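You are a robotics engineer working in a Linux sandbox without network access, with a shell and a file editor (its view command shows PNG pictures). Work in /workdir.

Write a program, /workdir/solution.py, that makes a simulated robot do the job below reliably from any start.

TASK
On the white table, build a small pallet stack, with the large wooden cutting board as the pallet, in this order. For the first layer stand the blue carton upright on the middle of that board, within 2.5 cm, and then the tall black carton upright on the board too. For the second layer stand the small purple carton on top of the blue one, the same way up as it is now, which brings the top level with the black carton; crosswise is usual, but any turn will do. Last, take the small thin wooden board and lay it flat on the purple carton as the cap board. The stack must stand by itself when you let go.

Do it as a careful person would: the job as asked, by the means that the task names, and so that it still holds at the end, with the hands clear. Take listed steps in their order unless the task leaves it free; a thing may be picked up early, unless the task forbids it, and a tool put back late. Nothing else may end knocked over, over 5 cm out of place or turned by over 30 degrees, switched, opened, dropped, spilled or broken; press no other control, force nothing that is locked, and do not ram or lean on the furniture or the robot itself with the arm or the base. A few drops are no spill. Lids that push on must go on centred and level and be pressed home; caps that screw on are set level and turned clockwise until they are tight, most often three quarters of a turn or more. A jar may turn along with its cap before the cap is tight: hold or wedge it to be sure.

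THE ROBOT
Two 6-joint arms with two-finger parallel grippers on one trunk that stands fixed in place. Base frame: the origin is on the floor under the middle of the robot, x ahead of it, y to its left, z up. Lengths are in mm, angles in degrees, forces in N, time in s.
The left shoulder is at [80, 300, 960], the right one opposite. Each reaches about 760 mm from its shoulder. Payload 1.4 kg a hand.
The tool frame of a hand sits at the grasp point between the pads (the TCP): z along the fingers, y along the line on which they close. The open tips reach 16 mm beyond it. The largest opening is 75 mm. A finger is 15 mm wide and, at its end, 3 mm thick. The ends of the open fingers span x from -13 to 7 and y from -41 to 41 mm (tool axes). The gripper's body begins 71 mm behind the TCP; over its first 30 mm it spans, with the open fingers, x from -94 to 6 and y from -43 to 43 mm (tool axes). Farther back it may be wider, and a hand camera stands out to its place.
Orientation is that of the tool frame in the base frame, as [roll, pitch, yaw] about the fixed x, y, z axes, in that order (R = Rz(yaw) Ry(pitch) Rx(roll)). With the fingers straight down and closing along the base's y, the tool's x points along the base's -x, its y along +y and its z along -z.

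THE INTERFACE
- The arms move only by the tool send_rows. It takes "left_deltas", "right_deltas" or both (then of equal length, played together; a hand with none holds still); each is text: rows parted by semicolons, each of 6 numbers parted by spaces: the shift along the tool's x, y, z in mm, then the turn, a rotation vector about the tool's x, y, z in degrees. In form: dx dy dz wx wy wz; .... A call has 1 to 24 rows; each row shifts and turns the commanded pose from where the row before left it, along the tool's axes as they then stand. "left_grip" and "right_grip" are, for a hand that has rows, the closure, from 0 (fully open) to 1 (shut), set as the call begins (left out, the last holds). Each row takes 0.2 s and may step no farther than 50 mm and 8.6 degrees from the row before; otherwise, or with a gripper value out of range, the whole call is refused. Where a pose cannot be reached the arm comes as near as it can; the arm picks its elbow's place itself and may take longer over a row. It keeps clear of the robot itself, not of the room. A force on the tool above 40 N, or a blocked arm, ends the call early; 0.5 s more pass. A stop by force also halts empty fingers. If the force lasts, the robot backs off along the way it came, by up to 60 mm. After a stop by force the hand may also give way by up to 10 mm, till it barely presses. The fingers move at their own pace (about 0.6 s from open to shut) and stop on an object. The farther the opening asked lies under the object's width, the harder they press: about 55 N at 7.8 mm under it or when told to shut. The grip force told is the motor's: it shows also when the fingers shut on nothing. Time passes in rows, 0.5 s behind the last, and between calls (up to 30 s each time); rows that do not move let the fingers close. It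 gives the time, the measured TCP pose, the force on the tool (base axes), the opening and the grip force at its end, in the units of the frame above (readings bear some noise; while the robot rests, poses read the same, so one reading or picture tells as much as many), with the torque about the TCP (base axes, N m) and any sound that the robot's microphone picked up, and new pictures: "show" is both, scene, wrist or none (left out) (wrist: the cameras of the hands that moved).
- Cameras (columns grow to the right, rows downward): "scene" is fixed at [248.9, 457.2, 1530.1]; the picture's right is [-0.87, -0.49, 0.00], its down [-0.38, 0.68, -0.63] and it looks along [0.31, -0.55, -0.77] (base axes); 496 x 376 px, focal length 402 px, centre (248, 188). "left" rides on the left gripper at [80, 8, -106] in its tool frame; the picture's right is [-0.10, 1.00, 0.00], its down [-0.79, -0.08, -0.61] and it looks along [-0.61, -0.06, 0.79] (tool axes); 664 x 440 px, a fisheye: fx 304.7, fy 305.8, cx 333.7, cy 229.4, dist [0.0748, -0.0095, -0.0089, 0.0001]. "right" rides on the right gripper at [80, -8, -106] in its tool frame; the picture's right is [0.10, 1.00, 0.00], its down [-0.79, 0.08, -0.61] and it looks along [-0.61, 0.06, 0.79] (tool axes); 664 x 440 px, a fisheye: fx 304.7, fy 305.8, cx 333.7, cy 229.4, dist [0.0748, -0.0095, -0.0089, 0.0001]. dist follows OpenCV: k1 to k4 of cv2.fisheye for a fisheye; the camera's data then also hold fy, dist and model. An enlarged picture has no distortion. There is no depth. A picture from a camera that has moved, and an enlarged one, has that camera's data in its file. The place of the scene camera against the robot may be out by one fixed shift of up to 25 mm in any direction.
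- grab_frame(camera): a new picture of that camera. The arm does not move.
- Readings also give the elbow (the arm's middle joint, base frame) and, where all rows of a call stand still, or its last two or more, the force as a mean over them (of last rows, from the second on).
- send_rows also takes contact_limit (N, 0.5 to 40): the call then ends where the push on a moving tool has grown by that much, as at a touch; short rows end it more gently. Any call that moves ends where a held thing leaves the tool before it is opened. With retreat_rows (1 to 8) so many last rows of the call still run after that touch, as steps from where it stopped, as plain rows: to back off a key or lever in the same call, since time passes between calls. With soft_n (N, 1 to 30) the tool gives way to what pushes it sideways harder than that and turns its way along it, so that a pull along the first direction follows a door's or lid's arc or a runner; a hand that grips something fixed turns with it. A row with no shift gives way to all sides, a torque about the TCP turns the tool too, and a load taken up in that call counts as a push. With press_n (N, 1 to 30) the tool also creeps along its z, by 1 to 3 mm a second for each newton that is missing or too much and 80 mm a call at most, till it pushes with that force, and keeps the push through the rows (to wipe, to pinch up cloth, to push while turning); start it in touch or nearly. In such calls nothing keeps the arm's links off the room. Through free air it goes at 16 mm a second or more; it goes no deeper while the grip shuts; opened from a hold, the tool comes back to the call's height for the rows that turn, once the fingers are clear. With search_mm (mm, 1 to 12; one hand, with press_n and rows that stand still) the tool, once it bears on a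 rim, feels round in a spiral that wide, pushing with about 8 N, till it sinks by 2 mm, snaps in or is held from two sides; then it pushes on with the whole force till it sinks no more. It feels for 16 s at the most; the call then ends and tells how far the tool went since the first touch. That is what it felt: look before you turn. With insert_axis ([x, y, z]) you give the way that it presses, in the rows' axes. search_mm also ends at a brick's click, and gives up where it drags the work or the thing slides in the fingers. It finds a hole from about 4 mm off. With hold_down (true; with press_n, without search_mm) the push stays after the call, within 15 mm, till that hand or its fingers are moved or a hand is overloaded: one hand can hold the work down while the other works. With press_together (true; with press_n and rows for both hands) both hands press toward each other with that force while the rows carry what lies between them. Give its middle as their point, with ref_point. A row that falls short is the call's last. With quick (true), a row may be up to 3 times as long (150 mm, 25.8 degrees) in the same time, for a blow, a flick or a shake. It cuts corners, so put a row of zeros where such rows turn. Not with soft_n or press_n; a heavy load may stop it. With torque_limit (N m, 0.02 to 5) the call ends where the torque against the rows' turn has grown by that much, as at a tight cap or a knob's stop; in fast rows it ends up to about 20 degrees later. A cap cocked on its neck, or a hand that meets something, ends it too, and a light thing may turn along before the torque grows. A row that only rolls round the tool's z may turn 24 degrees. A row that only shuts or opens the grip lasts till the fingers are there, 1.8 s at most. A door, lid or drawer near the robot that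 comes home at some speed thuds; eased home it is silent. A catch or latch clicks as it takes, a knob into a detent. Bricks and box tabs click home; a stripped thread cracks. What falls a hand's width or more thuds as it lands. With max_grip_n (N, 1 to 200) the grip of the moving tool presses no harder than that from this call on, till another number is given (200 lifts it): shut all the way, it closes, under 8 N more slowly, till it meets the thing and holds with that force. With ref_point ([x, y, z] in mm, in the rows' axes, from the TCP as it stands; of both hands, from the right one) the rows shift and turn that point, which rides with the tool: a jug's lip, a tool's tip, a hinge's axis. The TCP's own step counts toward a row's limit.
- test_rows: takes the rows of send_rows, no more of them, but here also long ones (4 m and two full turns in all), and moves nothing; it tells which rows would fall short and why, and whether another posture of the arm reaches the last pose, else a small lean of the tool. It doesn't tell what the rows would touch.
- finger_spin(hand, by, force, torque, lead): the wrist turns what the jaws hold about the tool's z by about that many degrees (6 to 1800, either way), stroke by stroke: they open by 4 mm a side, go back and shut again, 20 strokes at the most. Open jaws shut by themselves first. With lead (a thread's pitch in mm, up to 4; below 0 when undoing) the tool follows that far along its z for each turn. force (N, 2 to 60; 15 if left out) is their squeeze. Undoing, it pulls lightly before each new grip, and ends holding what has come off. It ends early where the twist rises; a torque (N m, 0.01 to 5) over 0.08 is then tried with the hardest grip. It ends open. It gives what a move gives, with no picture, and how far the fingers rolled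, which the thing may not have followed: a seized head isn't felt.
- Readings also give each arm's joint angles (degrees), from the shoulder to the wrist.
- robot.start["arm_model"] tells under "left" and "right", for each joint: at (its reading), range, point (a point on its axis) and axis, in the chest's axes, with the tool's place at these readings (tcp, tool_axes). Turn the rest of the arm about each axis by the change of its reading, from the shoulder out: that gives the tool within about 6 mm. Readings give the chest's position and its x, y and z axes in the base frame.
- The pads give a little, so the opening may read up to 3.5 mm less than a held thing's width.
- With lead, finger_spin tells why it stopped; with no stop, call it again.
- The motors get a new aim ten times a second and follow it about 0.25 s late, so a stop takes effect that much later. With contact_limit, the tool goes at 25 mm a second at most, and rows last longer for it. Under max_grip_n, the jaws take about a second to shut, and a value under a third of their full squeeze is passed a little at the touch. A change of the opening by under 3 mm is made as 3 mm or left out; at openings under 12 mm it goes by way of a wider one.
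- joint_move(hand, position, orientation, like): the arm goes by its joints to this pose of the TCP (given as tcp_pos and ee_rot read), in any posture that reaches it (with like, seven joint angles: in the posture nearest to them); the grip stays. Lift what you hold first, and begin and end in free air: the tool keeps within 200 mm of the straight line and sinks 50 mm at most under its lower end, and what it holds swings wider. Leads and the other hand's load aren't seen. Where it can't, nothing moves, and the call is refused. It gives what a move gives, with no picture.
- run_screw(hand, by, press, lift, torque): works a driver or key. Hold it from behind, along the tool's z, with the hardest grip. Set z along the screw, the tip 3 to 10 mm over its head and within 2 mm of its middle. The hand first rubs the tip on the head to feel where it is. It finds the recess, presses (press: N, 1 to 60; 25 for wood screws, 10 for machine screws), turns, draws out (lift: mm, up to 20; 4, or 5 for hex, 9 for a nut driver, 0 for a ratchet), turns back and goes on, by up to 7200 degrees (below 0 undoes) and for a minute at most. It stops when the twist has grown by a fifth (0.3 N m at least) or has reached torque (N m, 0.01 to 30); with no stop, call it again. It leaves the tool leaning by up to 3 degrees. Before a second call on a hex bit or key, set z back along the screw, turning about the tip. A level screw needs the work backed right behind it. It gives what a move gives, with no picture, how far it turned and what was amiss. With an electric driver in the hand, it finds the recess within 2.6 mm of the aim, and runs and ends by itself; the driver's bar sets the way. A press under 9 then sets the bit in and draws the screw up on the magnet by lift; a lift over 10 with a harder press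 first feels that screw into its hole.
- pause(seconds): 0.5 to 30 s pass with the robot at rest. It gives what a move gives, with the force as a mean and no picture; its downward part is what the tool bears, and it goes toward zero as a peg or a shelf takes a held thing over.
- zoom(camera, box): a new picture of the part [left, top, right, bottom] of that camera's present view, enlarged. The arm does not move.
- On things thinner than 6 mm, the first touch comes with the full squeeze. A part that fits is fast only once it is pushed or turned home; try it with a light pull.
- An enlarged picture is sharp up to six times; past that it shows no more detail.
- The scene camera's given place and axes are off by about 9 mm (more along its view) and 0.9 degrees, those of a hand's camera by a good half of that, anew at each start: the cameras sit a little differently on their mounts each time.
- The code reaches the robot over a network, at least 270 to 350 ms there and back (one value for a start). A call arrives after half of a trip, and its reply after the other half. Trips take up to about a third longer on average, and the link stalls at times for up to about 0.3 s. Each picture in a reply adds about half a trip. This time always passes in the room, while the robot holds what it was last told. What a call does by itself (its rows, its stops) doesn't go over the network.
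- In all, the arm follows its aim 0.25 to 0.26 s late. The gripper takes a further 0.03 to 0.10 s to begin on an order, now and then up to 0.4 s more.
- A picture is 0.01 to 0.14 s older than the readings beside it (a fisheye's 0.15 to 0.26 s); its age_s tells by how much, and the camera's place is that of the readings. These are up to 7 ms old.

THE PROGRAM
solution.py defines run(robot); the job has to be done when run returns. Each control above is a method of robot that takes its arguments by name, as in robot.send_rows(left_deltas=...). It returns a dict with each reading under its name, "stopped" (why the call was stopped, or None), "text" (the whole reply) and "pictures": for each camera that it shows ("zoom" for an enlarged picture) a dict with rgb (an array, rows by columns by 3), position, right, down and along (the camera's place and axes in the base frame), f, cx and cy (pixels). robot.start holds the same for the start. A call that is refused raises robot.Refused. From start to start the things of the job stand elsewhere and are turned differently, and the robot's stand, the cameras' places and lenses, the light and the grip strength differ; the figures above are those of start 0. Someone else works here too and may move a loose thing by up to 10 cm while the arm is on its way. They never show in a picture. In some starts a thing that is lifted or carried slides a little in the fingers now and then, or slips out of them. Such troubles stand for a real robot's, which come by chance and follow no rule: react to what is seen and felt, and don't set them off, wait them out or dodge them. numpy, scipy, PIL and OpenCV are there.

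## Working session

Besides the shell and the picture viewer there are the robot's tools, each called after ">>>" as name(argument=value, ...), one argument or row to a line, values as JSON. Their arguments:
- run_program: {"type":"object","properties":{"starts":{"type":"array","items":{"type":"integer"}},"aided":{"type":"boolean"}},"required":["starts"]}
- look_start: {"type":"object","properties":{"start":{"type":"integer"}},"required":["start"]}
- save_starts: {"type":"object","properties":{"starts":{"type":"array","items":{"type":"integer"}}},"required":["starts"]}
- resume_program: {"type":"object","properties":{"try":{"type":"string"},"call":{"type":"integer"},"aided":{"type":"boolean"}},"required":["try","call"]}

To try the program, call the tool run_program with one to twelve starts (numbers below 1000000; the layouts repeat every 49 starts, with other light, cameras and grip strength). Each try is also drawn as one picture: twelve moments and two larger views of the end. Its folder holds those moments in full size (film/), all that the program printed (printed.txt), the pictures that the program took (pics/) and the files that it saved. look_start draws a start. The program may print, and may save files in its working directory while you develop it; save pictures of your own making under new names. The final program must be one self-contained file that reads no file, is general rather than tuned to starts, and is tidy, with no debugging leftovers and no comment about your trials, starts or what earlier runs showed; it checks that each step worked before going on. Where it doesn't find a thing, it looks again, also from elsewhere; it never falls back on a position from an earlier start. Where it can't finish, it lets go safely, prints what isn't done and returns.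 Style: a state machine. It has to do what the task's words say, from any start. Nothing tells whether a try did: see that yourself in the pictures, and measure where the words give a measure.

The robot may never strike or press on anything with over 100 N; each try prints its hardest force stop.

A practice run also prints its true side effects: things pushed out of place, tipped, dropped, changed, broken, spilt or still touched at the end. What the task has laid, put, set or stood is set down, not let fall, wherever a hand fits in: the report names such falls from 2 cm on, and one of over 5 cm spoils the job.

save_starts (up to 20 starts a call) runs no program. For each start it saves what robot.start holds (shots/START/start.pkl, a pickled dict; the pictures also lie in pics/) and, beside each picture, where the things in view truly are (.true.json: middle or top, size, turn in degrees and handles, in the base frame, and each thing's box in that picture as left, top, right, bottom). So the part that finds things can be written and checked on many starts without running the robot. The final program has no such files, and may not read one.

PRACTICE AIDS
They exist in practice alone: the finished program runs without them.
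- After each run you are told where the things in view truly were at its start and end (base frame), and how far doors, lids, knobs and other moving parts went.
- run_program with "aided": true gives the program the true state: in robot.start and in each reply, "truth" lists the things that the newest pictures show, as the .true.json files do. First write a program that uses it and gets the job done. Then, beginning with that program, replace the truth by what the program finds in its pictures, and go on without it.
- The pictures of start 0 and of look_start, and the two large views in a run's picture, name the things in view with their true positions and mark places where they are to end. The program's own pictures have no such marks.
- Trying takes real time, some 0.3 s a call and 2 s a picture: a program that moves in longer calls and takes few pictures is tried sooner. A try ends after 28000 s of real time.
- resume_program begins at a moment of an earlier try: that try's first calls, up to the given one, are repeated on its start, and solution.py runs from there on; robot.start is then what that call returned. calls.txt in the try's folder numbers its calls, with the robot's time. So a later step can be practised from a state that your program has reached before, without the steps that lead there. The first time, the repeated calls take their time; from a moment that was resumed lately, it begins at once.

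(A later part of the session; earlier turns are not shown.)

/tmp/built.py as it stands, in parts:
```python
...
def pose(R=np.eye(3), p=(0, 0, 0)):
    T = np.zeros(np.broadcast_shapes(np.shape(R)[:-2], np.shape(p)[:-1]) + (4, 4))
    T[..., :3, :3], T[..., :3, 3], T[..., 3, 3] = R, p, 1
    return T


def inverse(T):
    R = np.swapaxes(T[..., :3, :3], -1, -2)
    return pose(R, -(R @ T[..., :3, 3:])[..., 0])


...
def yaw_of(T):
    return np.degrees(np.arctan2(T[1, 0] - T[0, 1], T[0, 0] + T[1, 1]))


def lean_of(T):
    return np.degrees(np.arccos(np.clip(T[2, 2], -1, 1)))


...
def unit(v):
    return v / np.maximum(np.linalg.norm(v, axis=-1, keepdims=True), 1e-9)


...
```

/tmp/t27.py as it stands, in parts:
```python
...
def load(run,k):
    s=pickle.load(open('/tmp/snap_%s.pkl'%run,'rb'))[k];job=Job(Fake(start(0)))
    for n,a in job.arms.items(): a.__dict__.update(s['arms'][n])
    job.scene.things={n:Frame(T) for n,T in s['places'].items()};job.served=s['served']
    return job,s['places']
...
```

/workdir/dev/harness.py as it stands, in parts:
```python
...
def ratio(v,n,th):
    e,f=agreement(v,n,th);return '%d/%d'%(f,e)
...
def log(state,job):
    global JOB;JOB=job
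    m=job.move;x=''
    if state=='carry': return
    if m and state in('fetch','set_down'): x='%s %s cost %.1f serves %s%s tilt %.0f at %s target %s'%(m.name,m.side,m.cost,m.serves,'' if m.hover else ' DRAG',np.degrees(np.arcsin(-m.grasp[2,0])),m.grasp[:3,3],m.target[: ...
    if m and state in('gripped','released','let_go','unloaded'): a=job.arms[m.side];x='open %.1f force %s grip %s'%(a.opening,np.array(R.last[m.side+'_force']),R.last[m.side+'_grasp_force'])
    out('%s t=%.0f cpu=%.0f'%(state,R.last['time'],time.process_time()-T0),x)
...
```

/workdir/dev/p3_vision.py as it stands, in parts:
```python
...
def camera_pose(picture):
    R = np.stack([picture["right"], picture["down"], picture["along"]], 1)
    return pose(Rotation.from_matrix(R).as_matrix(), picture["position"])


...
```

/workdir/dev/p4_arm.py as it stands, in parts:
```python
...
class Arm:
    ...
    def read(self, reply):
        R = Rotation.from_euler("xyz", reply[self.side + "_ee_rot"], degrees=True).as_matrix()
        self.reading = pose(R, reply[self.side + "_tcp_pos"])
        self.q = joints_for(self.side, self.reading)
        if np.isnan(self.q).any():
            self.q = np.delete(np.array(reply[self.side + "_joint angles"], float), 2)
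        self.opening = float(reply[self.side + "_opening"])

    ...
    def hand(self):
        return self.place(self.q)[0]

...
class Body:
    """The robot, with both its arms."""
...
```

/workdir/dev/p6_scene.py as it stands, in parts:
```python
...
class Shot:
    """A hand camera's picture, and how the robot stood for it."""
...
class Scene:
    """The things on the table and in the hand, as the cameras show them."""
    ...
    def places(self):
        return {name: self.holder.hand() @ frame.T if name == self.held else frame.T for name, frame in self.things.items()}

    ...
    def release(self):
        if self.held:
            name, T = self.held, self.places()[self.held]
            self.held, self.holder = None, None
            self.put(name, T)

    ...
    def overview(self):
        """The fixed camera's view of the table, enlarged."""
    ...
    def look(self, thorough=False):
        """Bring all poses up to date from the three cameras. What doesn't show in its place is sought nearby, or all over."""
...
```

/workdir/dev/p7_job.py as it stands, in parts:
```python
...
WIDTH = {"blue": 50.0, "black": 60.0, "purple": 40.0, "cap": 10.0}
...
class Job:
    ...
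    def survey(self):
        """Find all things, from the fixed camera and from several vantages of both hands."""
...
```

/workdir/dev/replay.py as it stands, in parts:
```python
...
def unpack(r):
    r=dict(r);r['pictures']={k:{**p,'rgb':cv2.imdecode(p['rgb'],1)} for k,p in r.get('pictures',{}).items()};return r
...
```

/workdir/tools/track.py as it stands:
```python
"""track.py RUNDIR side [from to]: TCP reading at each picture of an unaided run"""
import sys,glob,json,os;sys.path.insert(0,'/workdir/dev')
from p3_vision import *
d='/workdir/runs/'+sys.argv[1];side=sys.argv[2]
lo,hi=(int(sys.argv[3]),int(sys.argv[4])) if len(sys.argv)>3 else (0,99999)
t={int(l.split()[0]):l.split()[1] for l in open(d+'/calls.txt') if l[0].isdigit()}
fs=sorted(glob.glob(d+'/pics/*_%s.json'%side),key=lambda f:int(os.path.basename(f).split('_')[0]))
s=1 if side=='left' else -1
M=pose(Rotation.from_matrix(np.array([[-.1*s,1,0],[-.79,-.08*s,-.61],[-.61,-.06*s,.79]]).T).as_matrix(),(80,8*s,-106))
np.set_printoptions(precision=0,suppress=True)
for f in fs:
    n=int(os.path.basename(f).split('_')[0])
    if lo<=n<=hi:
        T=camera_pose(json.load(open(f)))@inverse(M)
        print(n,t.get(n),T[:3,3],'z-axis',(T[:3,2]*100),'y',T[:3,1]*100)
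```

View /workdir/view/a.png

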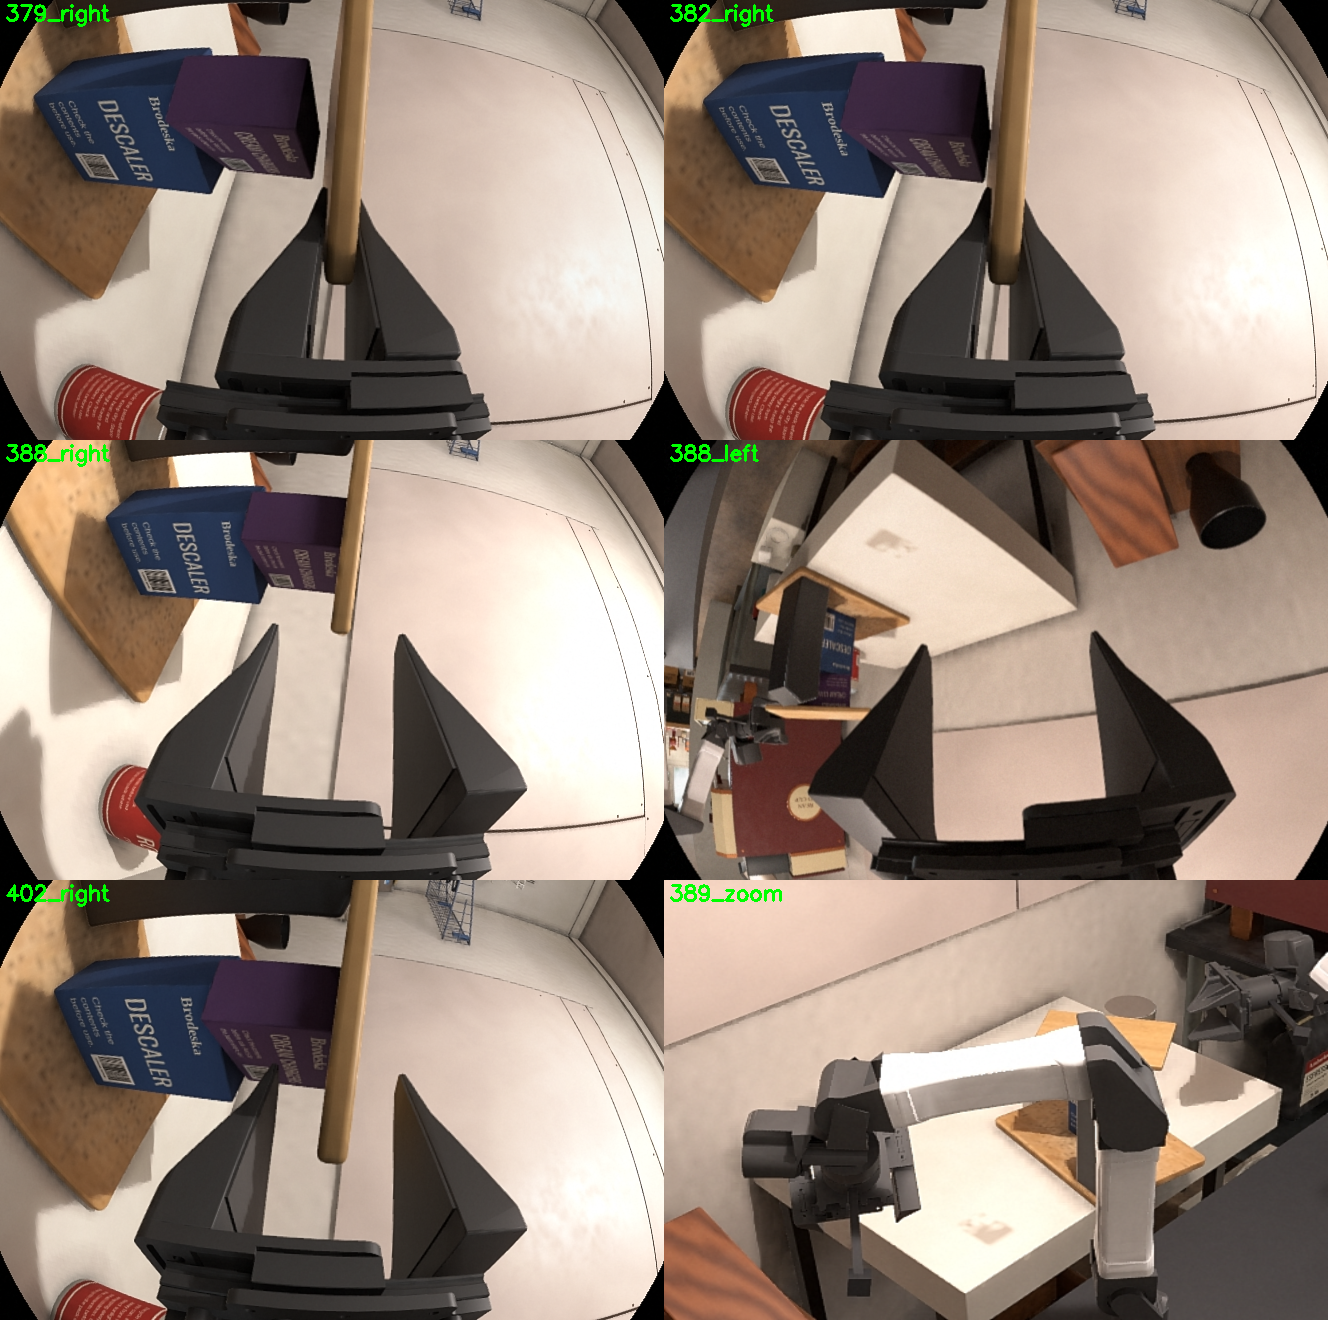

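```bash
cd /workdir; cat dev/replay.py dev/perc.py tools/ov.py; grep -n zoom runs/021_start1019/calls.txt | head -12; ls runs/021_start1019/pics | grep png | sort -n | head -24 | tr '\n' ' '; python3 tools/track.py 021_start1019 left 0 200 | head -70
```

```text
"""Replay a recorded run offline."""
import pickle,glob,sys
import harness,p6_scene,p7_job
from p7_job import *
from viz import overlay,classes
from mont import mont
def unpack(r):
    r=dict(r);r['pictures']={k:{**p,'rgb':cv2.imdecode(p['rgb'],1)} for k,p in r.get('pictures',{}).items()};return r
class End(Exception): pass
class Replay:
    class Refused(Exception): pass
    def __init__(s,d):
        s.log=pickle.load(open(d+'/log.pkl','rb'));s.start=unpack(s.log[0][2]);s.i=0
    def __getattr__(s,n):
        def g(**k):
            s.i+=1
            if s.i>=len(s.log) or s.log[s.i][0]!=n or s.log[s.i][1].get('show')!=k.get('show'): raise End(s.i)
            return unpack(s.log[s.i][2])
        return g
def rundir(x): return (glob.glob('/workdir/runs/'+x) or sorted(glob.glob('/workdir/runs/'+x+'*')))[-1]
def survey_data(d):
    """Scene with the survey's inputs, without planning."""
    R=Replay(d);body=Body(R);sc=Scene(body);shots=[];ov=None
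    for i,(n,k,r) in enumerate(R.log[1:],1):
        if n=='zoom':
            if ov is not None: break
            R.i=i-1;ov=sc.overview();continue
        if 'left_grip' in k or 'right_grip' in k: break
        if 'left_tcp_pos' not in r: continue
        for a in body.arms.values(): a.read(r)
        if k.get('show'):
            if ov is not None and R.log[i+1][0]=='zoom': break
            r=unpack(r);shots+=[Shot(body.arms[s],r['pictures'][s],body.arms) for s in SIDES if s in r['pictures']]
    return sc,ov,shots
"""Replay only the perception of a recorded run."""
from replay import *
from data import truth_of,tilts_of
import time
np.set_printoptions(precision=1,suppress=True,linewidth=200)
class Feed:
    def __init__(s,log): s.log=log;s.i=0;s.start=unpack(log[0][2])
    def send_rows(s,**k): r=unpack(s.log[s.i][2]);s.i+=1;return {**r,'stopped':None}
    def zoom(s,**k):
        assert s.log[s.i][0]=='zoom';r=unpack(s.log[s.i][2]);s.i+=1;return r
def looks(d,upto=10**9):
    """yields (call, scene, views, truth, tilts, gauge) after each full look"""
    got={}
    p6_scene.DEBUG=lambda kind,sc,shots,views: got.update(views=views,shots=shots)
    sc,ov,shots=survey_data(d);log=sc.body.robot.log;ok=sc.survey(ov,shots)
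    first=next(i for i,(n,k,r) in enumerate(log) if 'left_grip' in k or 'right_grip' in k)
    truth={};tilts={}
    for n,k,r in log[:first]:
        if r.get('truth'): truth.update(truth_of(r['truth']))
    if not truth:
        from data import truth_all
        truth=truth_all(int(d.split('start')[-1]));truth.pop('table');aided=False
    else: aided=True
    P=sc.places();G=harness.gauge(P,truth,[n for n in truth if n in P])
    yield 0,sc,got['views'],dict(truth),tilts,G
    feed=sc.body.robot=Feed(log);i=first
    while i<min(len(log),upto+1):
        n,k,r=log[i]
        if r.get('truth'): truth.update(truth_of(r['truth']));tilts.update(tilts_of(r['truth']))
        if n=='send_rows':
            for a in sc.arms.values(): a.read(r)
            for s,a in sc.arms.items():
                g=k.get(s+'_grip')
                if g==1 and a.opening>4 and not sc.held:
                    P=sc.places();name=min(STEPS,key=lambda m:gap([(SHAPES[m],P[m])],a.hand()[None,None,:3,3])[0])
                    gr=inverse(P[name])@a.hand()
                    if name=='cap':
                        y=UP*np.sign(gr[2,1]);z=unit(gr[:3,2]*[1,1,0]);gr=pose(np.c_[np.cross(y,z),y,z],gr[:3,3]*[1,1,0])
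                    sc.take(name,a,gr)
                elif g is not None and g<1 and sc.holder is a: sc.release()
            if k.get('show')=='wrist' and i+1<len(log) and log[i+1][0]=='zoom':
                feed.i=i;sc.look();yield i,sc,got['views'],dict(truth) if aided else {},tilts,G
        i+=1
def errors(sc,truth,G):
    return {n:np.r_[(G@T)[:3,3]-truth[n][:3,3],0 if n=='tin' else (yaw_of(G@T)-yaw_of(truth[n])+90)%180-90] for n,T in sc.places().items() if n in truth}
if __name__=='__main__':
    v='-v' in sys.argv
    for a in [a for a in sys.argv[1:] if a!='-v']:
        d=rundir(a);E={};t0=time.process_time();k=0
        for i,sc,views,truth,tilts,G in looks(d):
            line=[];k+=1
            for n,e in errors(sc,truth,G).items():
                ex,f=agreement(views,n,sc.things)
                E.setdefault(n,[]).append((np.linalg.norm(e[:3]),abs(e[3]),f/ex if ex>15 else np.nan,i))
                if np.linalg.norm(e[:3])>6 or abs(e[3])>3.5 or (ex>15 and f<.45*ex): line.append('%s %s(%.0f,%.0f,%.0f,%.0f)'%(n.upper() if n==sc.held else n,'+'.join(harness.ratio([w],n,sc.things) for w in views),*e))
            if v and (line or sc.lost): print('  [%d]'%i,*line,sc.lost or '')
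        print(d.split('/')[-1],'%d looks %.0fs'%(k,time.process_time()-t0),' '.join('%s %.0f@%d/%.0fd/%.2f'%(n[:3],np.max(np.array(e)[:,0]),e[np.argmax(np.array(e)[:,0])][3],np.max(np.array(e)[:,1]),np.nanmin(np.array(e)[:,2])) for n,e in E.items()),flush=True)
import sys;sys.path.insert(0,'/workdir/dev')
from perc import *
# usage: run name S call[:viewidx]...
name=sys.argv[2];want=[(int(a.split(':')[0]),[int(c) for c in a.split(':')[1]]) for a in sys.argv[3:]];ims=[]
for i,sc,views,truth,tilts,G in looks(rundir(sys.argv[1]),max(w[0] for w in want)):
    for c,idx in want:
        if c==i:
            for j in idx:
                v=views[j];uv=v.project(carry(sc.places()[name],SHAPES[name].corners));lo,hi=uv.min(0)-25,uv.max(0)+25
                lo=np.maximum(lo,0).astype(int);hi=np.minimum(hi,v.size).astype(int)
                if (hi-lo).min()<10: continue
                S=min(5,380/(hi-lo).max());sl=(slice(int(lo[1]*S),int(hi[1]*S)),slice(int(lo[0]*S),int(hi[0]*S)))
                a=overlay(v,sc.things,S,[name])[sl].copy();b=cv2.resize(classes(v),None,fx=S,fy=S)[sl]
                cv2.putText(a,'%d:%d %s'%(i,j,harness.ratio([v],name,sc.things)),(3,14),0,.5,(0,255,255),1);ims+=[a,b]
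cv2.imwrite('/workdir/view/a.png',mont(ims,4))
7:7 18.6 s zoom
31:31 107.5 s zoom
34:34 111.7 s zoom
37:37 115.9 s zoom
41:41 121.5 s zoom
47:47 132.2 s zoom
53:53 143.6 s zoom
56:56 159.4 s zoom
59:59 165.3 s zoom
62:62 171.3 s zoom
65:65 177.0 s zoom
68:68 183.0 s zoom
000_left.png 000_right.png 000_scene.png 010_zoom.png 011_left.png 011_right.png 014_left.png 017_left.png 019_left.png 022_left.png 027_right.png 030_right.png 032_right.png 035_right.png 042_left.png 042_right.png 044_zoom.png 046_left.png 046_right.png 047_zoom.png 050_left.png 050_right.png 051_zoom.png 054_left.png 0 None [399. 301. 886.] z-axis [   1.   -1. -100.] y [ -0. 100.  -1.]
11 28.7 [ 299.  480. 1022.] z-axis [ 52. -33. -79.] y [54. 84.  1.]
14 34.4 [ 420.  299. 1022.] z-axis [ 23. -44. -87.] y [88. 47. -1.]
17 44.5 [ 389.  199. 1031.] z-axis [ 36.  -7. -93.] y [18. 98. -0.]
19 48.6 [ 350.   20. 1020.] z-axis [ 48.  13. -87.] y [-26.  96.   0.]
22 57.4 [ 519.  171. 1059.] z-axis [ 64. -30. -71.] y [42. 91. -1.]
42 123.6 [595. 336. 999.] z-axis [ 70.  -3. -71.] y [18. 97. 14.]
46 131.3 [604. 300. 965.] z-axis [ 67.  -1. -74.] y [12. 99.  9.]
50 139.3 [613. 263. 941.] z-axis [ 67.   0. -74.] y [  5. 100.   5.]
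54 157.4 [616. 246. 927.] z-axis [ 66.   1. -75.] y [  3. 100.   3.]
62 171.3 [680. 245. 850.] z-axis [ 66.   1. -75.] y [  3. 100.   4.]
70 187.9 [677. 248. 875.] z-axis [ 66.   1. -75.] y [  4. 100.   4.]
74 195.0 [665. 218. 919.] z-axis [ 68.  -1. -74.] y [  6. 100.   4.]
77 200.7 [628. 182. 939.] z-axis [ 66.  -4. -75.] y [11. 99.  4.]
81 210.1 [588. 147. 966.] z-axis [ 66.  -7. -75.] y [14. 99.  3.]
84 215.1 [547. 112. 968.] z-axis [ 65.  -8. -76.] y [15. 99.  3.]
88 224.2 [506.  74. 962.] z-axis [ 66.  -8. -75.] y [15. 99.  3.]
91 235.6 [476.  33. 943.] z-axis [ 66. -10. -75.] y [17. 98.  2.]
95 241.2 [451.  -9. 909.] z-axis [ 64. -11. -76.] y [19. 98.  2.]
98 245.5 [430. -43. 885.] z-axis [ 64. -13. -76.] y [22. 98.  2.]
102 251.9 [431. -46. 874.] z-axis [ 64. -13. -75.] y [22. 98.  1.]
105 256.1 [430. -46. 866.] z-axis [ 64. -13. -76.] y [21. 98.  2.]
111 264.4 [365. -33. 943.] z-axis [ 64. -13. -76.] y [22. 98.  2.]
115 270.0 [396. -31. 989.] z-axis [ 68. -18. -71.] y [24. 97. -3.]
119 275.3 [ 434.  -23. 1055.] z-axis [ 75. -25. -61.] y [26. 96. -7.]
122 279.8 [ 451.   22. 1042.] z-axis [ 71. -20. -68.] y [34. 94.  9.]
126 286.0 [ 464.   62. 1033.] z-axis [ 66. -15. -74.] y [43. 88. 21.]
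129 291.8 [ 475.  103. 1028.] z-axis [ 61. -11. -79.] y [53. 79. 30.]
132 296.7 [ 483.  144. 1023.] z-axis [ 55.  -9. -83.] y [63. 70. 34.]
135 300.9 [ 486.  184. 1018.] z-axis [ 47.  -7. -88.] y [73. 58. 35.]
139 309.1 [ 488.  214. 1018.] z-axis [ 42.  -6. -90.] y [80. 49. 34.]
142 318.5 [473. 224. 997.] z-axis [ 28. -13. -95.] y [94. 27. 23.]
145 324.5 [456. 229. 984.] z-axis [ 14. -23. -96.] y [99.  4. 13.]
149 331.6 [440. 228. 974.] z-axis [  0. -32. -95.] y [ 98. -17.   6.]
154 343.1 [435. 220. 951.] z-axis [ -6. -33. -94.] y [ 96. -29.   4.]
161 355.6 [412. 133. 908.] z-axis [ -4. -34. -94.] y [ 97. -22.   3.]
170 378.2 [412. 131. 933.] z-axis [ -4. -33. -94.] y [ 97. -23.   4.]
173 382.2 [365. 116. 953.] z-axis [-11. -33. -94.] y [ 93. -35.   2.]
176 386.1 [340.  84. 962.] z-axis [-11. -34. -93.] y [ 92. -38.   3.]
180 394.0 [344.  33. 948.] z-axis [ -6. -36. -93.] y [ 97. -24.   3.]
183 401.5 [345.  24. 945.] z-axis [ -5. -37. -93.] y [ 98. -22.   4.]
187 406.6 [344.  22. 957.] z-axis [ -3. -33. -94.] y [ 97. -22.   5.]
190 410.7 [345.  21. 947.] z-axis [ -3. -33. -94.] y [ 97. -22.   5.]
193 414.9 [344.  21. 937.] z-axis [ -3. -33. -94.] y [ 98. -21.   4.]
```

```bash
cd /workdir; cat > /tmp/u1019.py <<'E'
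import sys,json,os,glob;sys.path.insert(0,'/workdir/dev')
from replay import *
np.set_printoptions(precision=1,suppress=True,linewidth=200)
d='/workdir/runs/021_start1019/pics/'
start=unpack(pickle.load(open('/workdir/runs/022_start1019/log.pkl','rb'))[0][2])
def pic(n,k):
    p=json.load(open(d+'%03d_%s.json'%(n,k)));p['rgb']=cv2.imread(d+'%03d_%s.png'%(n,k))[...,::-1].copy();return p
class Fake:
    def __init__(s): s.start=start;s.open={'left':75,'right':75};s.last=dict(start)
    def reply(s,n):
        r=dict(s.last);r['pictures']={};r['stopped']=None
        for side in SIDES:
            if os.path.exists(d+'%03d_%s.json'%(n,side)):
                p=r['pictures'][side]=pic(n,side);T=camera_pose(p)@inverse(M[side])
                r[side+'_tcp_pos']=T[:3,3];r[side+'_ee_rot']=Rotation.from_matrix(T[:3,:3]).as_euler('xyz',degrees=True)
            r[side+'_opening']=s.open[side]
        s.last=r;return r
    def send_rows(s,**k): return s.reply(s.n)
    def zoom(s,**k): return {'pictures':{'zoom':pic(s.z,'zoom')}}
F=Fake();body=Body(F);sc=Scene(body);M={s:a.mount.copy() for s,a in body.arms.items()}
files=sorted((int(os.path.basename(f).split('_')[0]),os.path.basename(f)[:-5].split('_')[1]) for f in glob.glob(d+'*.json'))
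zooms=[n for n,k in files if k=='zoom']
r=F.reply(11)
for a in body.arms.values(): a.read(r)
F.z=10;ov=sc.overview();shots=[]
for n in sorted({n for n,k in files if k in SIDES and 10<n<40}):
    r=F.reply(n)
    for a in body.arms.values(): a.read(r)
    shots+=[Shot(body.arms[s],r['pictures'][s],body.arms) for s in r['pictures']]
got={}
p6_scene.DEBUG=lambda kind,sc,shots,views: got.update(views=views,shots=shots)
print(sc.survey(ov,shots))
def take(name,side):
    a=body.arms[side];gr=inverse(sc.places()[name])@a.hand()
    if name=='cap':
        y=UP*np.sign(gr[2,1]);z=unit(gr[:3,2]*[1,1,0]);gr=pose(np.c_[np.cross(y,z),y,z],gr[:3,3]*[1,1,0])
    sc.take(name,a,gr);F.open[side]=WIDTH[name]-1
def rel(side): F.open[side]=OPENING[sc.held];sc.release()
EV=eval(sys.argv[1]);hi=int(sys.argv[2])
for n in sorted({n for n,k in files if k=='left' and 40<n<=hi}):
    F.n=n;F.z=min(z for z in zooms if z>n);sc.look();P=sc.places()
    if n>=int(sys.argv[3]):
        print(n,' | '.join('%s %s y%.0f l%.0f %s'%(m[:3],P[m][:3,3].round(),yaw_of(P[m]),lean_of(P[m]),'+'.join(harness.ratio([v],m,sc.things) for v in got['views'])) for m in ('blue','purple','cap')),sc.lost,sc.vague,flush=True)
    if n in EV:
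        e=EV[n]
        take(*e) if len(e)==2 else rel(e[0])
E
python3 tools/track.py 021_start1019 left 190 260 | head -8;python3 tools/track.py 021_start1019 right 195 262
```

```text
190 410.7 [345.  21. 947.] z-axis [ -3. -33. -94.] y [ 97. -22.   5.]
193 414.9 [344.  21. 937.] z-axis [ -3. -33. -94.] y [ 98. -21.   4.]
201 428.3 [ 349.   51. 1023.] z-axis [ -3. -33. -94.] y [ 98. -21.   5.]
204 433.7 [ 367.   84. 1022.] z-axis [ -1. -35. -94.] y [ 99. -13.   4.]
208 440.4 [ 383.  119. 1023.] z-axis [  2. -37. -93.] y [100.  -5.   4.]
211 449.7 [ 393.  153. 1022.] z-axis [  4. -39. -92.] y [100.   4.   3.]
218 462.1 [ 303.  481. 1017.] z-axis [ 51. -30. -80.] y [57. 82.  5.]
222 472.1 [ 303.  480. 1017.] z-axis [ 51. -31. -80.] y [57. 82.  5.]
201 428.3 [ 299. -478. 1022.] z-axis [ 52.  34. -79.] y [-54.  84.  -0.]
204 433.7 [ 299. -478. 1022.] z-axis [ 52.  34. -79.] y [-54.  84.  -0.]
208 440.4 [ 299. -478. 1022.] z-axis [ 52.  34. -79.] y [-54.  84.  -0.]
211 449.7 [ 299. -478. 1022.] z-axis [ 52.  34. -79.] y [-54.  84.  -0.]
218 462.1 [ 354. -283.  939.] z-axis [ 32.  -8. -94.] y [23. 97. -1.]
222 472.1 [ 355. -259.  923.] z-axis [ 31. -10. -95.] y [32. 95.  0.]
225 477.0 [ 350. -235.  903.] z-axis [ 31. -12. -94.] y [39. 92.  1.]
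228 482.4 [ 343. -211.  884.] z-axis [ 31. -15. -94.] y [48. 88.  2.]
232 488.8 [ 340. -202.  877.] z-axis [ 31. -16. -94.] y [51. 86.  2.]
238 499.8 [ 362. -217.  802.] z-axis [ 32. -16. -93.] y [50. 86.  2.]
244 520.7 [ 361. -218.  823.] z-axis [ 31. -16. -94.] y [50. 86.  2.]
248 527.1 [ 373. -188.  868.] z-axis [ 34. -10. -94.] y [36. 93.  3.]
251 531.0 [ 384. -159.  911.] z-axis [ 35.  -4. -94.] y [20. 98.  3.]
254 534.9 [ 397. -127.  953.] z-axis [ 34.   1. -94.] y [  4. 100.   3.]
257 538.8 [407. -93. 982.] z-axis [ 33.   8. -94.] y [-14.  99.   3.]
260 542.7 [421. -50. 975.] z-axis [ 33.  13. -94.] y [-31.  95.   2.]
```

```bash
cd /workdir; time python3 /tmp/u1019.py "{62:('blue','left'),105:('left',),161:('black','left'),193:('left',),238:('purple','right'),270:('right',),346:('cap','right'),382:('right',),402:('cap','right'),435:('right',)}" 450 264 2>&1 | cut -c1-230
```

```text
True
264 blu [420. -42. 839.] y-10 l0 15/17+46/57+0/0 | pur [420. -40. 959.] y-160 l0 16/17+90/119+4/10 | cap [ 563. -276.  885.] y-1 l0 5/10+53/54+2/3 set() set()
267 blu [420. -42. 839.] y-10 l0 10/11+50/63+0/0 | pur [420. -40. 948.] y-160 l0 14/16+91/119+4/7 | cap [ 563. -276.  885.] y-1 l0 6/10+49/51+11/14 set() set()
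270 blu [421. -42. 839.] y-10 l0 9/11+53/69+0/0 | pur [420. -41. 939.] y-160 l0 12/13+85/118+3/7 | cap [ 563. -276.  885.] y-1 l0 6/10+51/52+13/15 set() set()
275 blu [421. -41. 839.] y-10 l0 9/11+38/49+0/0 | pur [419. -41. 939.] y-160 l0 19/22+87/96+3/15 | cap [ 564. -275.  885.] y-0 l0 5/9+66/69+16/18 set() set()
279 blu [421. -41. 839.] y-11 l0 8/11+21/26+0/0 | pur [419. -42. 939.] y-160 l0 20/22+87/89+4/15 | cap [ 563. -276.  885.] y-1 l0 5/10+63/65+11/12 set() set()
282 blu [420. -41. 839.] y-11 l0 8/11+16/17+0/0 | pur [419. -41. 939.] y-160 l0 20/22+75/76+3/19 | cap [ 563. -275.  885.] y-1 l0 10/10+58/61+19/20 set() set()
285 blu [421. -41. 839.] y-11 l0 8/11+12/12+0/0 | pur [419. -41. 939.] y-160 l0 21/22+65/65+4/19 | cap [ 563. -275.  885.] y-1 l0 9/10+57/58+23/25 set() set()
289 blu [421. -41. 839.] y-11 l0 9/11+0/0+0/0 | pur [419. -41. 939.] y-159 l0 19/22+22/23+3/19 | cap [ 564. -275.  885.] y-0 l0 9/10+57/57+28/31 set() set()
292 blu [421. -41. 839.] y-11 l0 9/11+0/0+0/0 | pur [419. -41. 940.] y-159 l0 19/22+0/0+4/19 | cap [ 563. -276.  885.] y-0 l0 8/10+58/59+28/32 set() set()
295 blu [420. -41. 839.] y-11 l0 8/11+0/0+0/0 | pur [419. -42. 940.] y-159 l0 19/22+0/0+4/19 | cap [ 564. -276.  885.] y-0 l0 9/10+55/56+25/33 set() set()
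298 blu [420. -41. 839.] y-11 l0 8/11+0/0+0/0 | pur [419. -42. 940.] y-159 l0 19/21+0/0+4/19 | cap [ 564. -275.  885.] y-0 l0 8/9+55/57+26/32 set() set()
301 blu [420. -41. 839.] y-11 l0 8/11+0/0+0/0 | pur [419. -42. 940.] y-159 l0 18/21+0/0+4/19 | cap [ 564. -275.  884.] y-0 l0 9/9+52/53+25/32 set() set()
304 blu [420. -41. 839.] y-11 l0 8/11+0/0+0/0 | pur [419. -42. 940.] y-159 l0 20/21+0/0+3/19 | cap [ 564. -275.  884.] y-0 l0 9/9+41/42+24/30 set() set()
307 blu [420. -41. 839.] y-11 l0 8/11+0/0+0/0 | pur [420. -42. 940.] y-159 l0 20/21+0/0+3/19 | cap [ 564. -275.  885.] y-0 l0 8/9+33/35+23/28 set() set()
310 blu [420. -41. 839.] y-11 l0 8/11+0/0+0/0 | pur [420. -42. 940.] y-159 l0 19/21+0/0+4/20 | cap [ 565. -275.  885.] y-0 l0 9/9+31/36+23/29 set() set()
314 blu [420. -41. 839.] y-11 l0 8/11+0/0+0/0 | pur [420. -42. 940.] y-159 l0 20/21+0/0+4/20 | cap [ 565. -275.  885.] y-0 l0 9/9+39/39+25/30 set() set()
317 blu [420. -41. 839.] y-11 l0 8/11+0/0+0/0 | pur [420. -42. 940.] y-159 l0 19/21+0/0+4/20 | cap [ 564. -275.  885.] y-0 l0 8/9+48/48+23/30 set() set()
320 blu [420. -41. 839.] y-11 l0 8/11+0/0+0/0 | pur [420. -42. 940.] y-159 l0 20/21+0/0+4/20 | cap [ 564. -275.  885.] y-0 l0 7/9+57/57+28/35 set() set()
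323 blu [420. -41. 839.] y-11 l0 9/11+0/0+0/0 | pur [420. -43. 940.] y-159 l0 20/21+0/0+5/20 | cap [ 563. -275.  885.] y-0 l0 7/10+60/61+30/38 set() set()
327 blu [421. -41. 839.] y-11 l0 8/11+0/0+0/0 | pur [420. -43. 940.] y-159 l0 18/21+0/0+4/20 | cap [ 564. -275.  885.] y-0 l0 5/9+86/96+31/37 set() set()
330 blu [421. -41. 839.] y-11 l0 9/11+0/0+0/0 | pur [420. -43. 940.] y-159 l0 19/21+0/0+4/20 | cap [ 564. -275.  885.] y-1 l0 5/9+46/48+34/39 set() set()
333 blu [421. -41. 839.] y-11 l0 9/11+8/8+0/0 | pur [420. -43. 940.] y-159 l0 19/21+0/0+4/20 | cap [ 565. -275.  885.] y-0 l0 5/9+59/61+36/42 set() set()
337 blu [421. -41. 839.] y-11 l0 9/11+0/0+0/0 | pur [420. -42. 940.] y-159 l0 20/21+0/0+4/20 | cap [ 565. -275.  885.] y-0 l0 5/9+90/105+36/42 set() set()
341 blu [421. -41. 839.] y-11 l0 9/11+0/0+0/0 | pur [420. -42. 940.] y-159 l0 19/21+0/0+4/20 | cap [ 565. -275.  885.] y0 l0 5/9+99/105+35/43 set() set()
346 blu [421. -41. 839.] y-11 l0 9/11+0/0+0/0 | pur [420. -43. 940.] y-159 l0 19/21+0/0+4/20 | cap [ 565. -275.  885.] y-0 l0 5/9+110/114+35/43 set() set()
353 blu [421. -41. 839.] y-11 l0 9/11+0/0+0/0 | pur [420. -42. 940.] y-160 l0 18/21+0/0+5/20 | cap [ 564. -268.  916.] y-3 l10 4/7+65/80+36/40 set() set()
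357 blu [421. -41. 839.] y-11 l0 9/11+0/0+0/0 | pur [420. -42. 940.] y-160 l0 18/21+0/0+5/20 | cap [ 540. -231.  951.] y3 l7 3/9+74/79+23/42 set() set()
360 blu [421. -41. 839.] y-11 l0 7/11+0/0+0/0 | pur [420. -42. 940.] y-160 l0 19/21+0/0+4/20 | cap [ 510. -196.  979.] y6 l9 9/15+53/81+31/43 set() set()
363 blu [421. -41. 839.] y-10 l0 7/11+24/24+0/0 | pur [420. -42. 940.] y-160 l0 20/21+0/0+5/20 | cap [ 483. -159. 1008.] y10 l8 15/15+53/82+32/46 set() set()
366 blu [421. -41. 839.] y-10 l0 7/11+29/29+0/0 | pur [419. -41. 940.] y-160 l0 19/22+32/36+3/19 | cap [ 455. -126. 1037.] y17 l7 14/14+51/80+35/48 set() set()
369 blu [421. -41. 839.] y-11 l0 9/11+31/32+0/0 | pur [419. -42. 940.] y-160 l0 16/22+59/66+3/19 | cap [ 450.  -69. 1032.] y19 l7 15/15+55/79+40/49 set() set()
372 blu [421. -41. 839.] y-10 l0 9/11+64/65+0/0 | pur [419. -42. 940.] y-160 l0 20/22+83/89+0/5 | cap [ 427.  -46. 1014.] y27 l6 21/23+40/80+34/52 set() set()
376 blu [421. -41. 839.] y-10 l0 8/11+72/75+0/0 | pur [419. -42. 940.] y-159 l0 17/22+77/88+0/2 | cap [ 420.  -46. 1004.] y33 l4 25/27+48/79+25/50 set() set()
379 blu [420. -41. 839.] y-10 l0 8/11+80/81+0/0 | pur [419. -42. 940.] y-159 l0 8/13+74/90+0/0 | cap [421. -41. 992.] y29 l6 25/29+38/79+27/34 set() set()
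382 blu [421. -41. 839.] y-10 l0 8/11+80/83+0/0 | pur [419. -42. 940.] y-159 l0 7/12+72/82+0/1 | cap [418. -41. 986.] y28 l6 29/30+41/74+21/32 set() set()
388 blu [421. -40. 839.] y-10 l0 8/11+73/73+0/0 | pur [419. -41. 940.] y-159 l0 7/10+42/45+0/0 | cap [418. -41. 980.] y30 l0 29/32+47/76+26/36 set() set()
393 blu [421. -40. 839.] y-10 l0 8/12+48/51+0/0 | pur [418. -41. 940.] y-159 l0 7/10+31/34+0/0 | cap [418. -42. 980.] y30 l0 28/31+80/86+28/37 set() set()
397 blu [421. -40. 839.] y-10 l0 8/11+65/66+0/0 | pur [418. -41. 940.] y-159 l0 7/10+41/43+0/0 | cap [418. -42. 980.] y31 l0 26/31+61/99+27/36 set() set()
402 blu [420. -41. 839.] y-10 l0 8/11+84/86+0/0 | pur [418. -41. 940.] y-159 l0 6/10+51/57+0/0 | cap [418. -43. 980.] y31 l0 30/32+85/113+23/32 set() set()
408 blu [420. -41. 839.] y-10 l0 8/11+69/72+0/0 | pur [419. -41. 940.] y-159 l0 18/22+76/89+0/3 | cap [ 419.  -42. 1006.] y29 l5 24/25+54/82+29/50 set() set()
412 blu [421. -41. 839.] y-10 l0 9/11+62/64+0/0 | pur [419. -42. 940.] y-159 l0 18/22+68/78+3/19 | cap [ 428.  -84. 1031.] y19 l5 20/20+60/81+39/50 set() set()
415 blu [421. -41. 839.] y-10 l0 8/11+29/30+0/0 | pur [419. -42. 940.] y-160 l0 19/22+43/49+3/19 | cap [ 438. -134. 1055.] y5 l5 13/14+55/84+32/48 set() set()
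418 blu [421. -41. 839.] y-10 l0 7/11+32/33+0/0 | pur [419. -41. 940.] y-159 l0 19/22+23/25+3/19 | cap [ 469. -168. 1015.] y4 l6 15/16+59/82+30/45 set() set()
421 blu [421. -41. 839.] y-10 l0 8/11+0/0+0/0 | pur [419. -41. 940.] y-159 l0 19/22+0/0+3/19 | cap [ 494. -191.  979.] y6 l5 10/12+62/82+28/44 set() set()
424 blu [421. -41. 839.] y-10 l0 8/11+0/0+0/0 | pur [419. -42. 940.] y-159 l0 17/22+0/0+4/19 | cap [ 521. -224.  942.] y3 l6 2/6+66/81+31/42 set() set()
428 blu [421. -41. 839.] y-10 l0 8/11+0/0+0/0 | pur [419. -42. 940.] y-159 l0 20/22+0/0+4/19 | cap [ 550. -255.  909.] y-3 l5 6/10+70/81+33/41 set() set()
432 blu [421. -41. 839.] y-10 l0 8/11+0/0+0/0 | pur [419. -42. 940.] y-159 l0 20/22+0/0+4/20 | cap [ 547. -258.  898.] y-1 l5 7/11+73/81+30/41 set() set()
435 blu [421. -41. 839.] y-10 l0 9/11+0/0+0/0 | pur [420. -42. 940.] y-159 l0 20/22+0/0+4/20 | cap [ 547. -259.  890.] y-0 l5 7/12+62/70+30/41 set() set()
441 blu [421. -41. 839.] y-10 l0 8/11+0/0+0/0 | pur [420. -42. 940.] y-159 l0 19/22+0/0+3/20 | cap [ 545. -258.  886.] y0 l0 8/13+82/97+33/43 set() set()
444 blu [420. -40. 839.] y-10 l0 8/11+9/9+0/0 | pur [419. -42. 940.] y-159 l0 19/21+0/0+3/20 | cap [ 545. -258.  886.] y0 l0 7/12+83/92+27/41 set() set()
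448 blu [420. -40. 839.] y-10 l0 8/11+0/0+0/0 | pur [419. -42. 940.] y-159 l0 19/21+0/0+3/20 | cap [ 544. -258.  886.] y0 l0 8/12+97/102+26/41 set() set()
real	1m55.923s
user	3m20.006s
sys	0m0.614s
```

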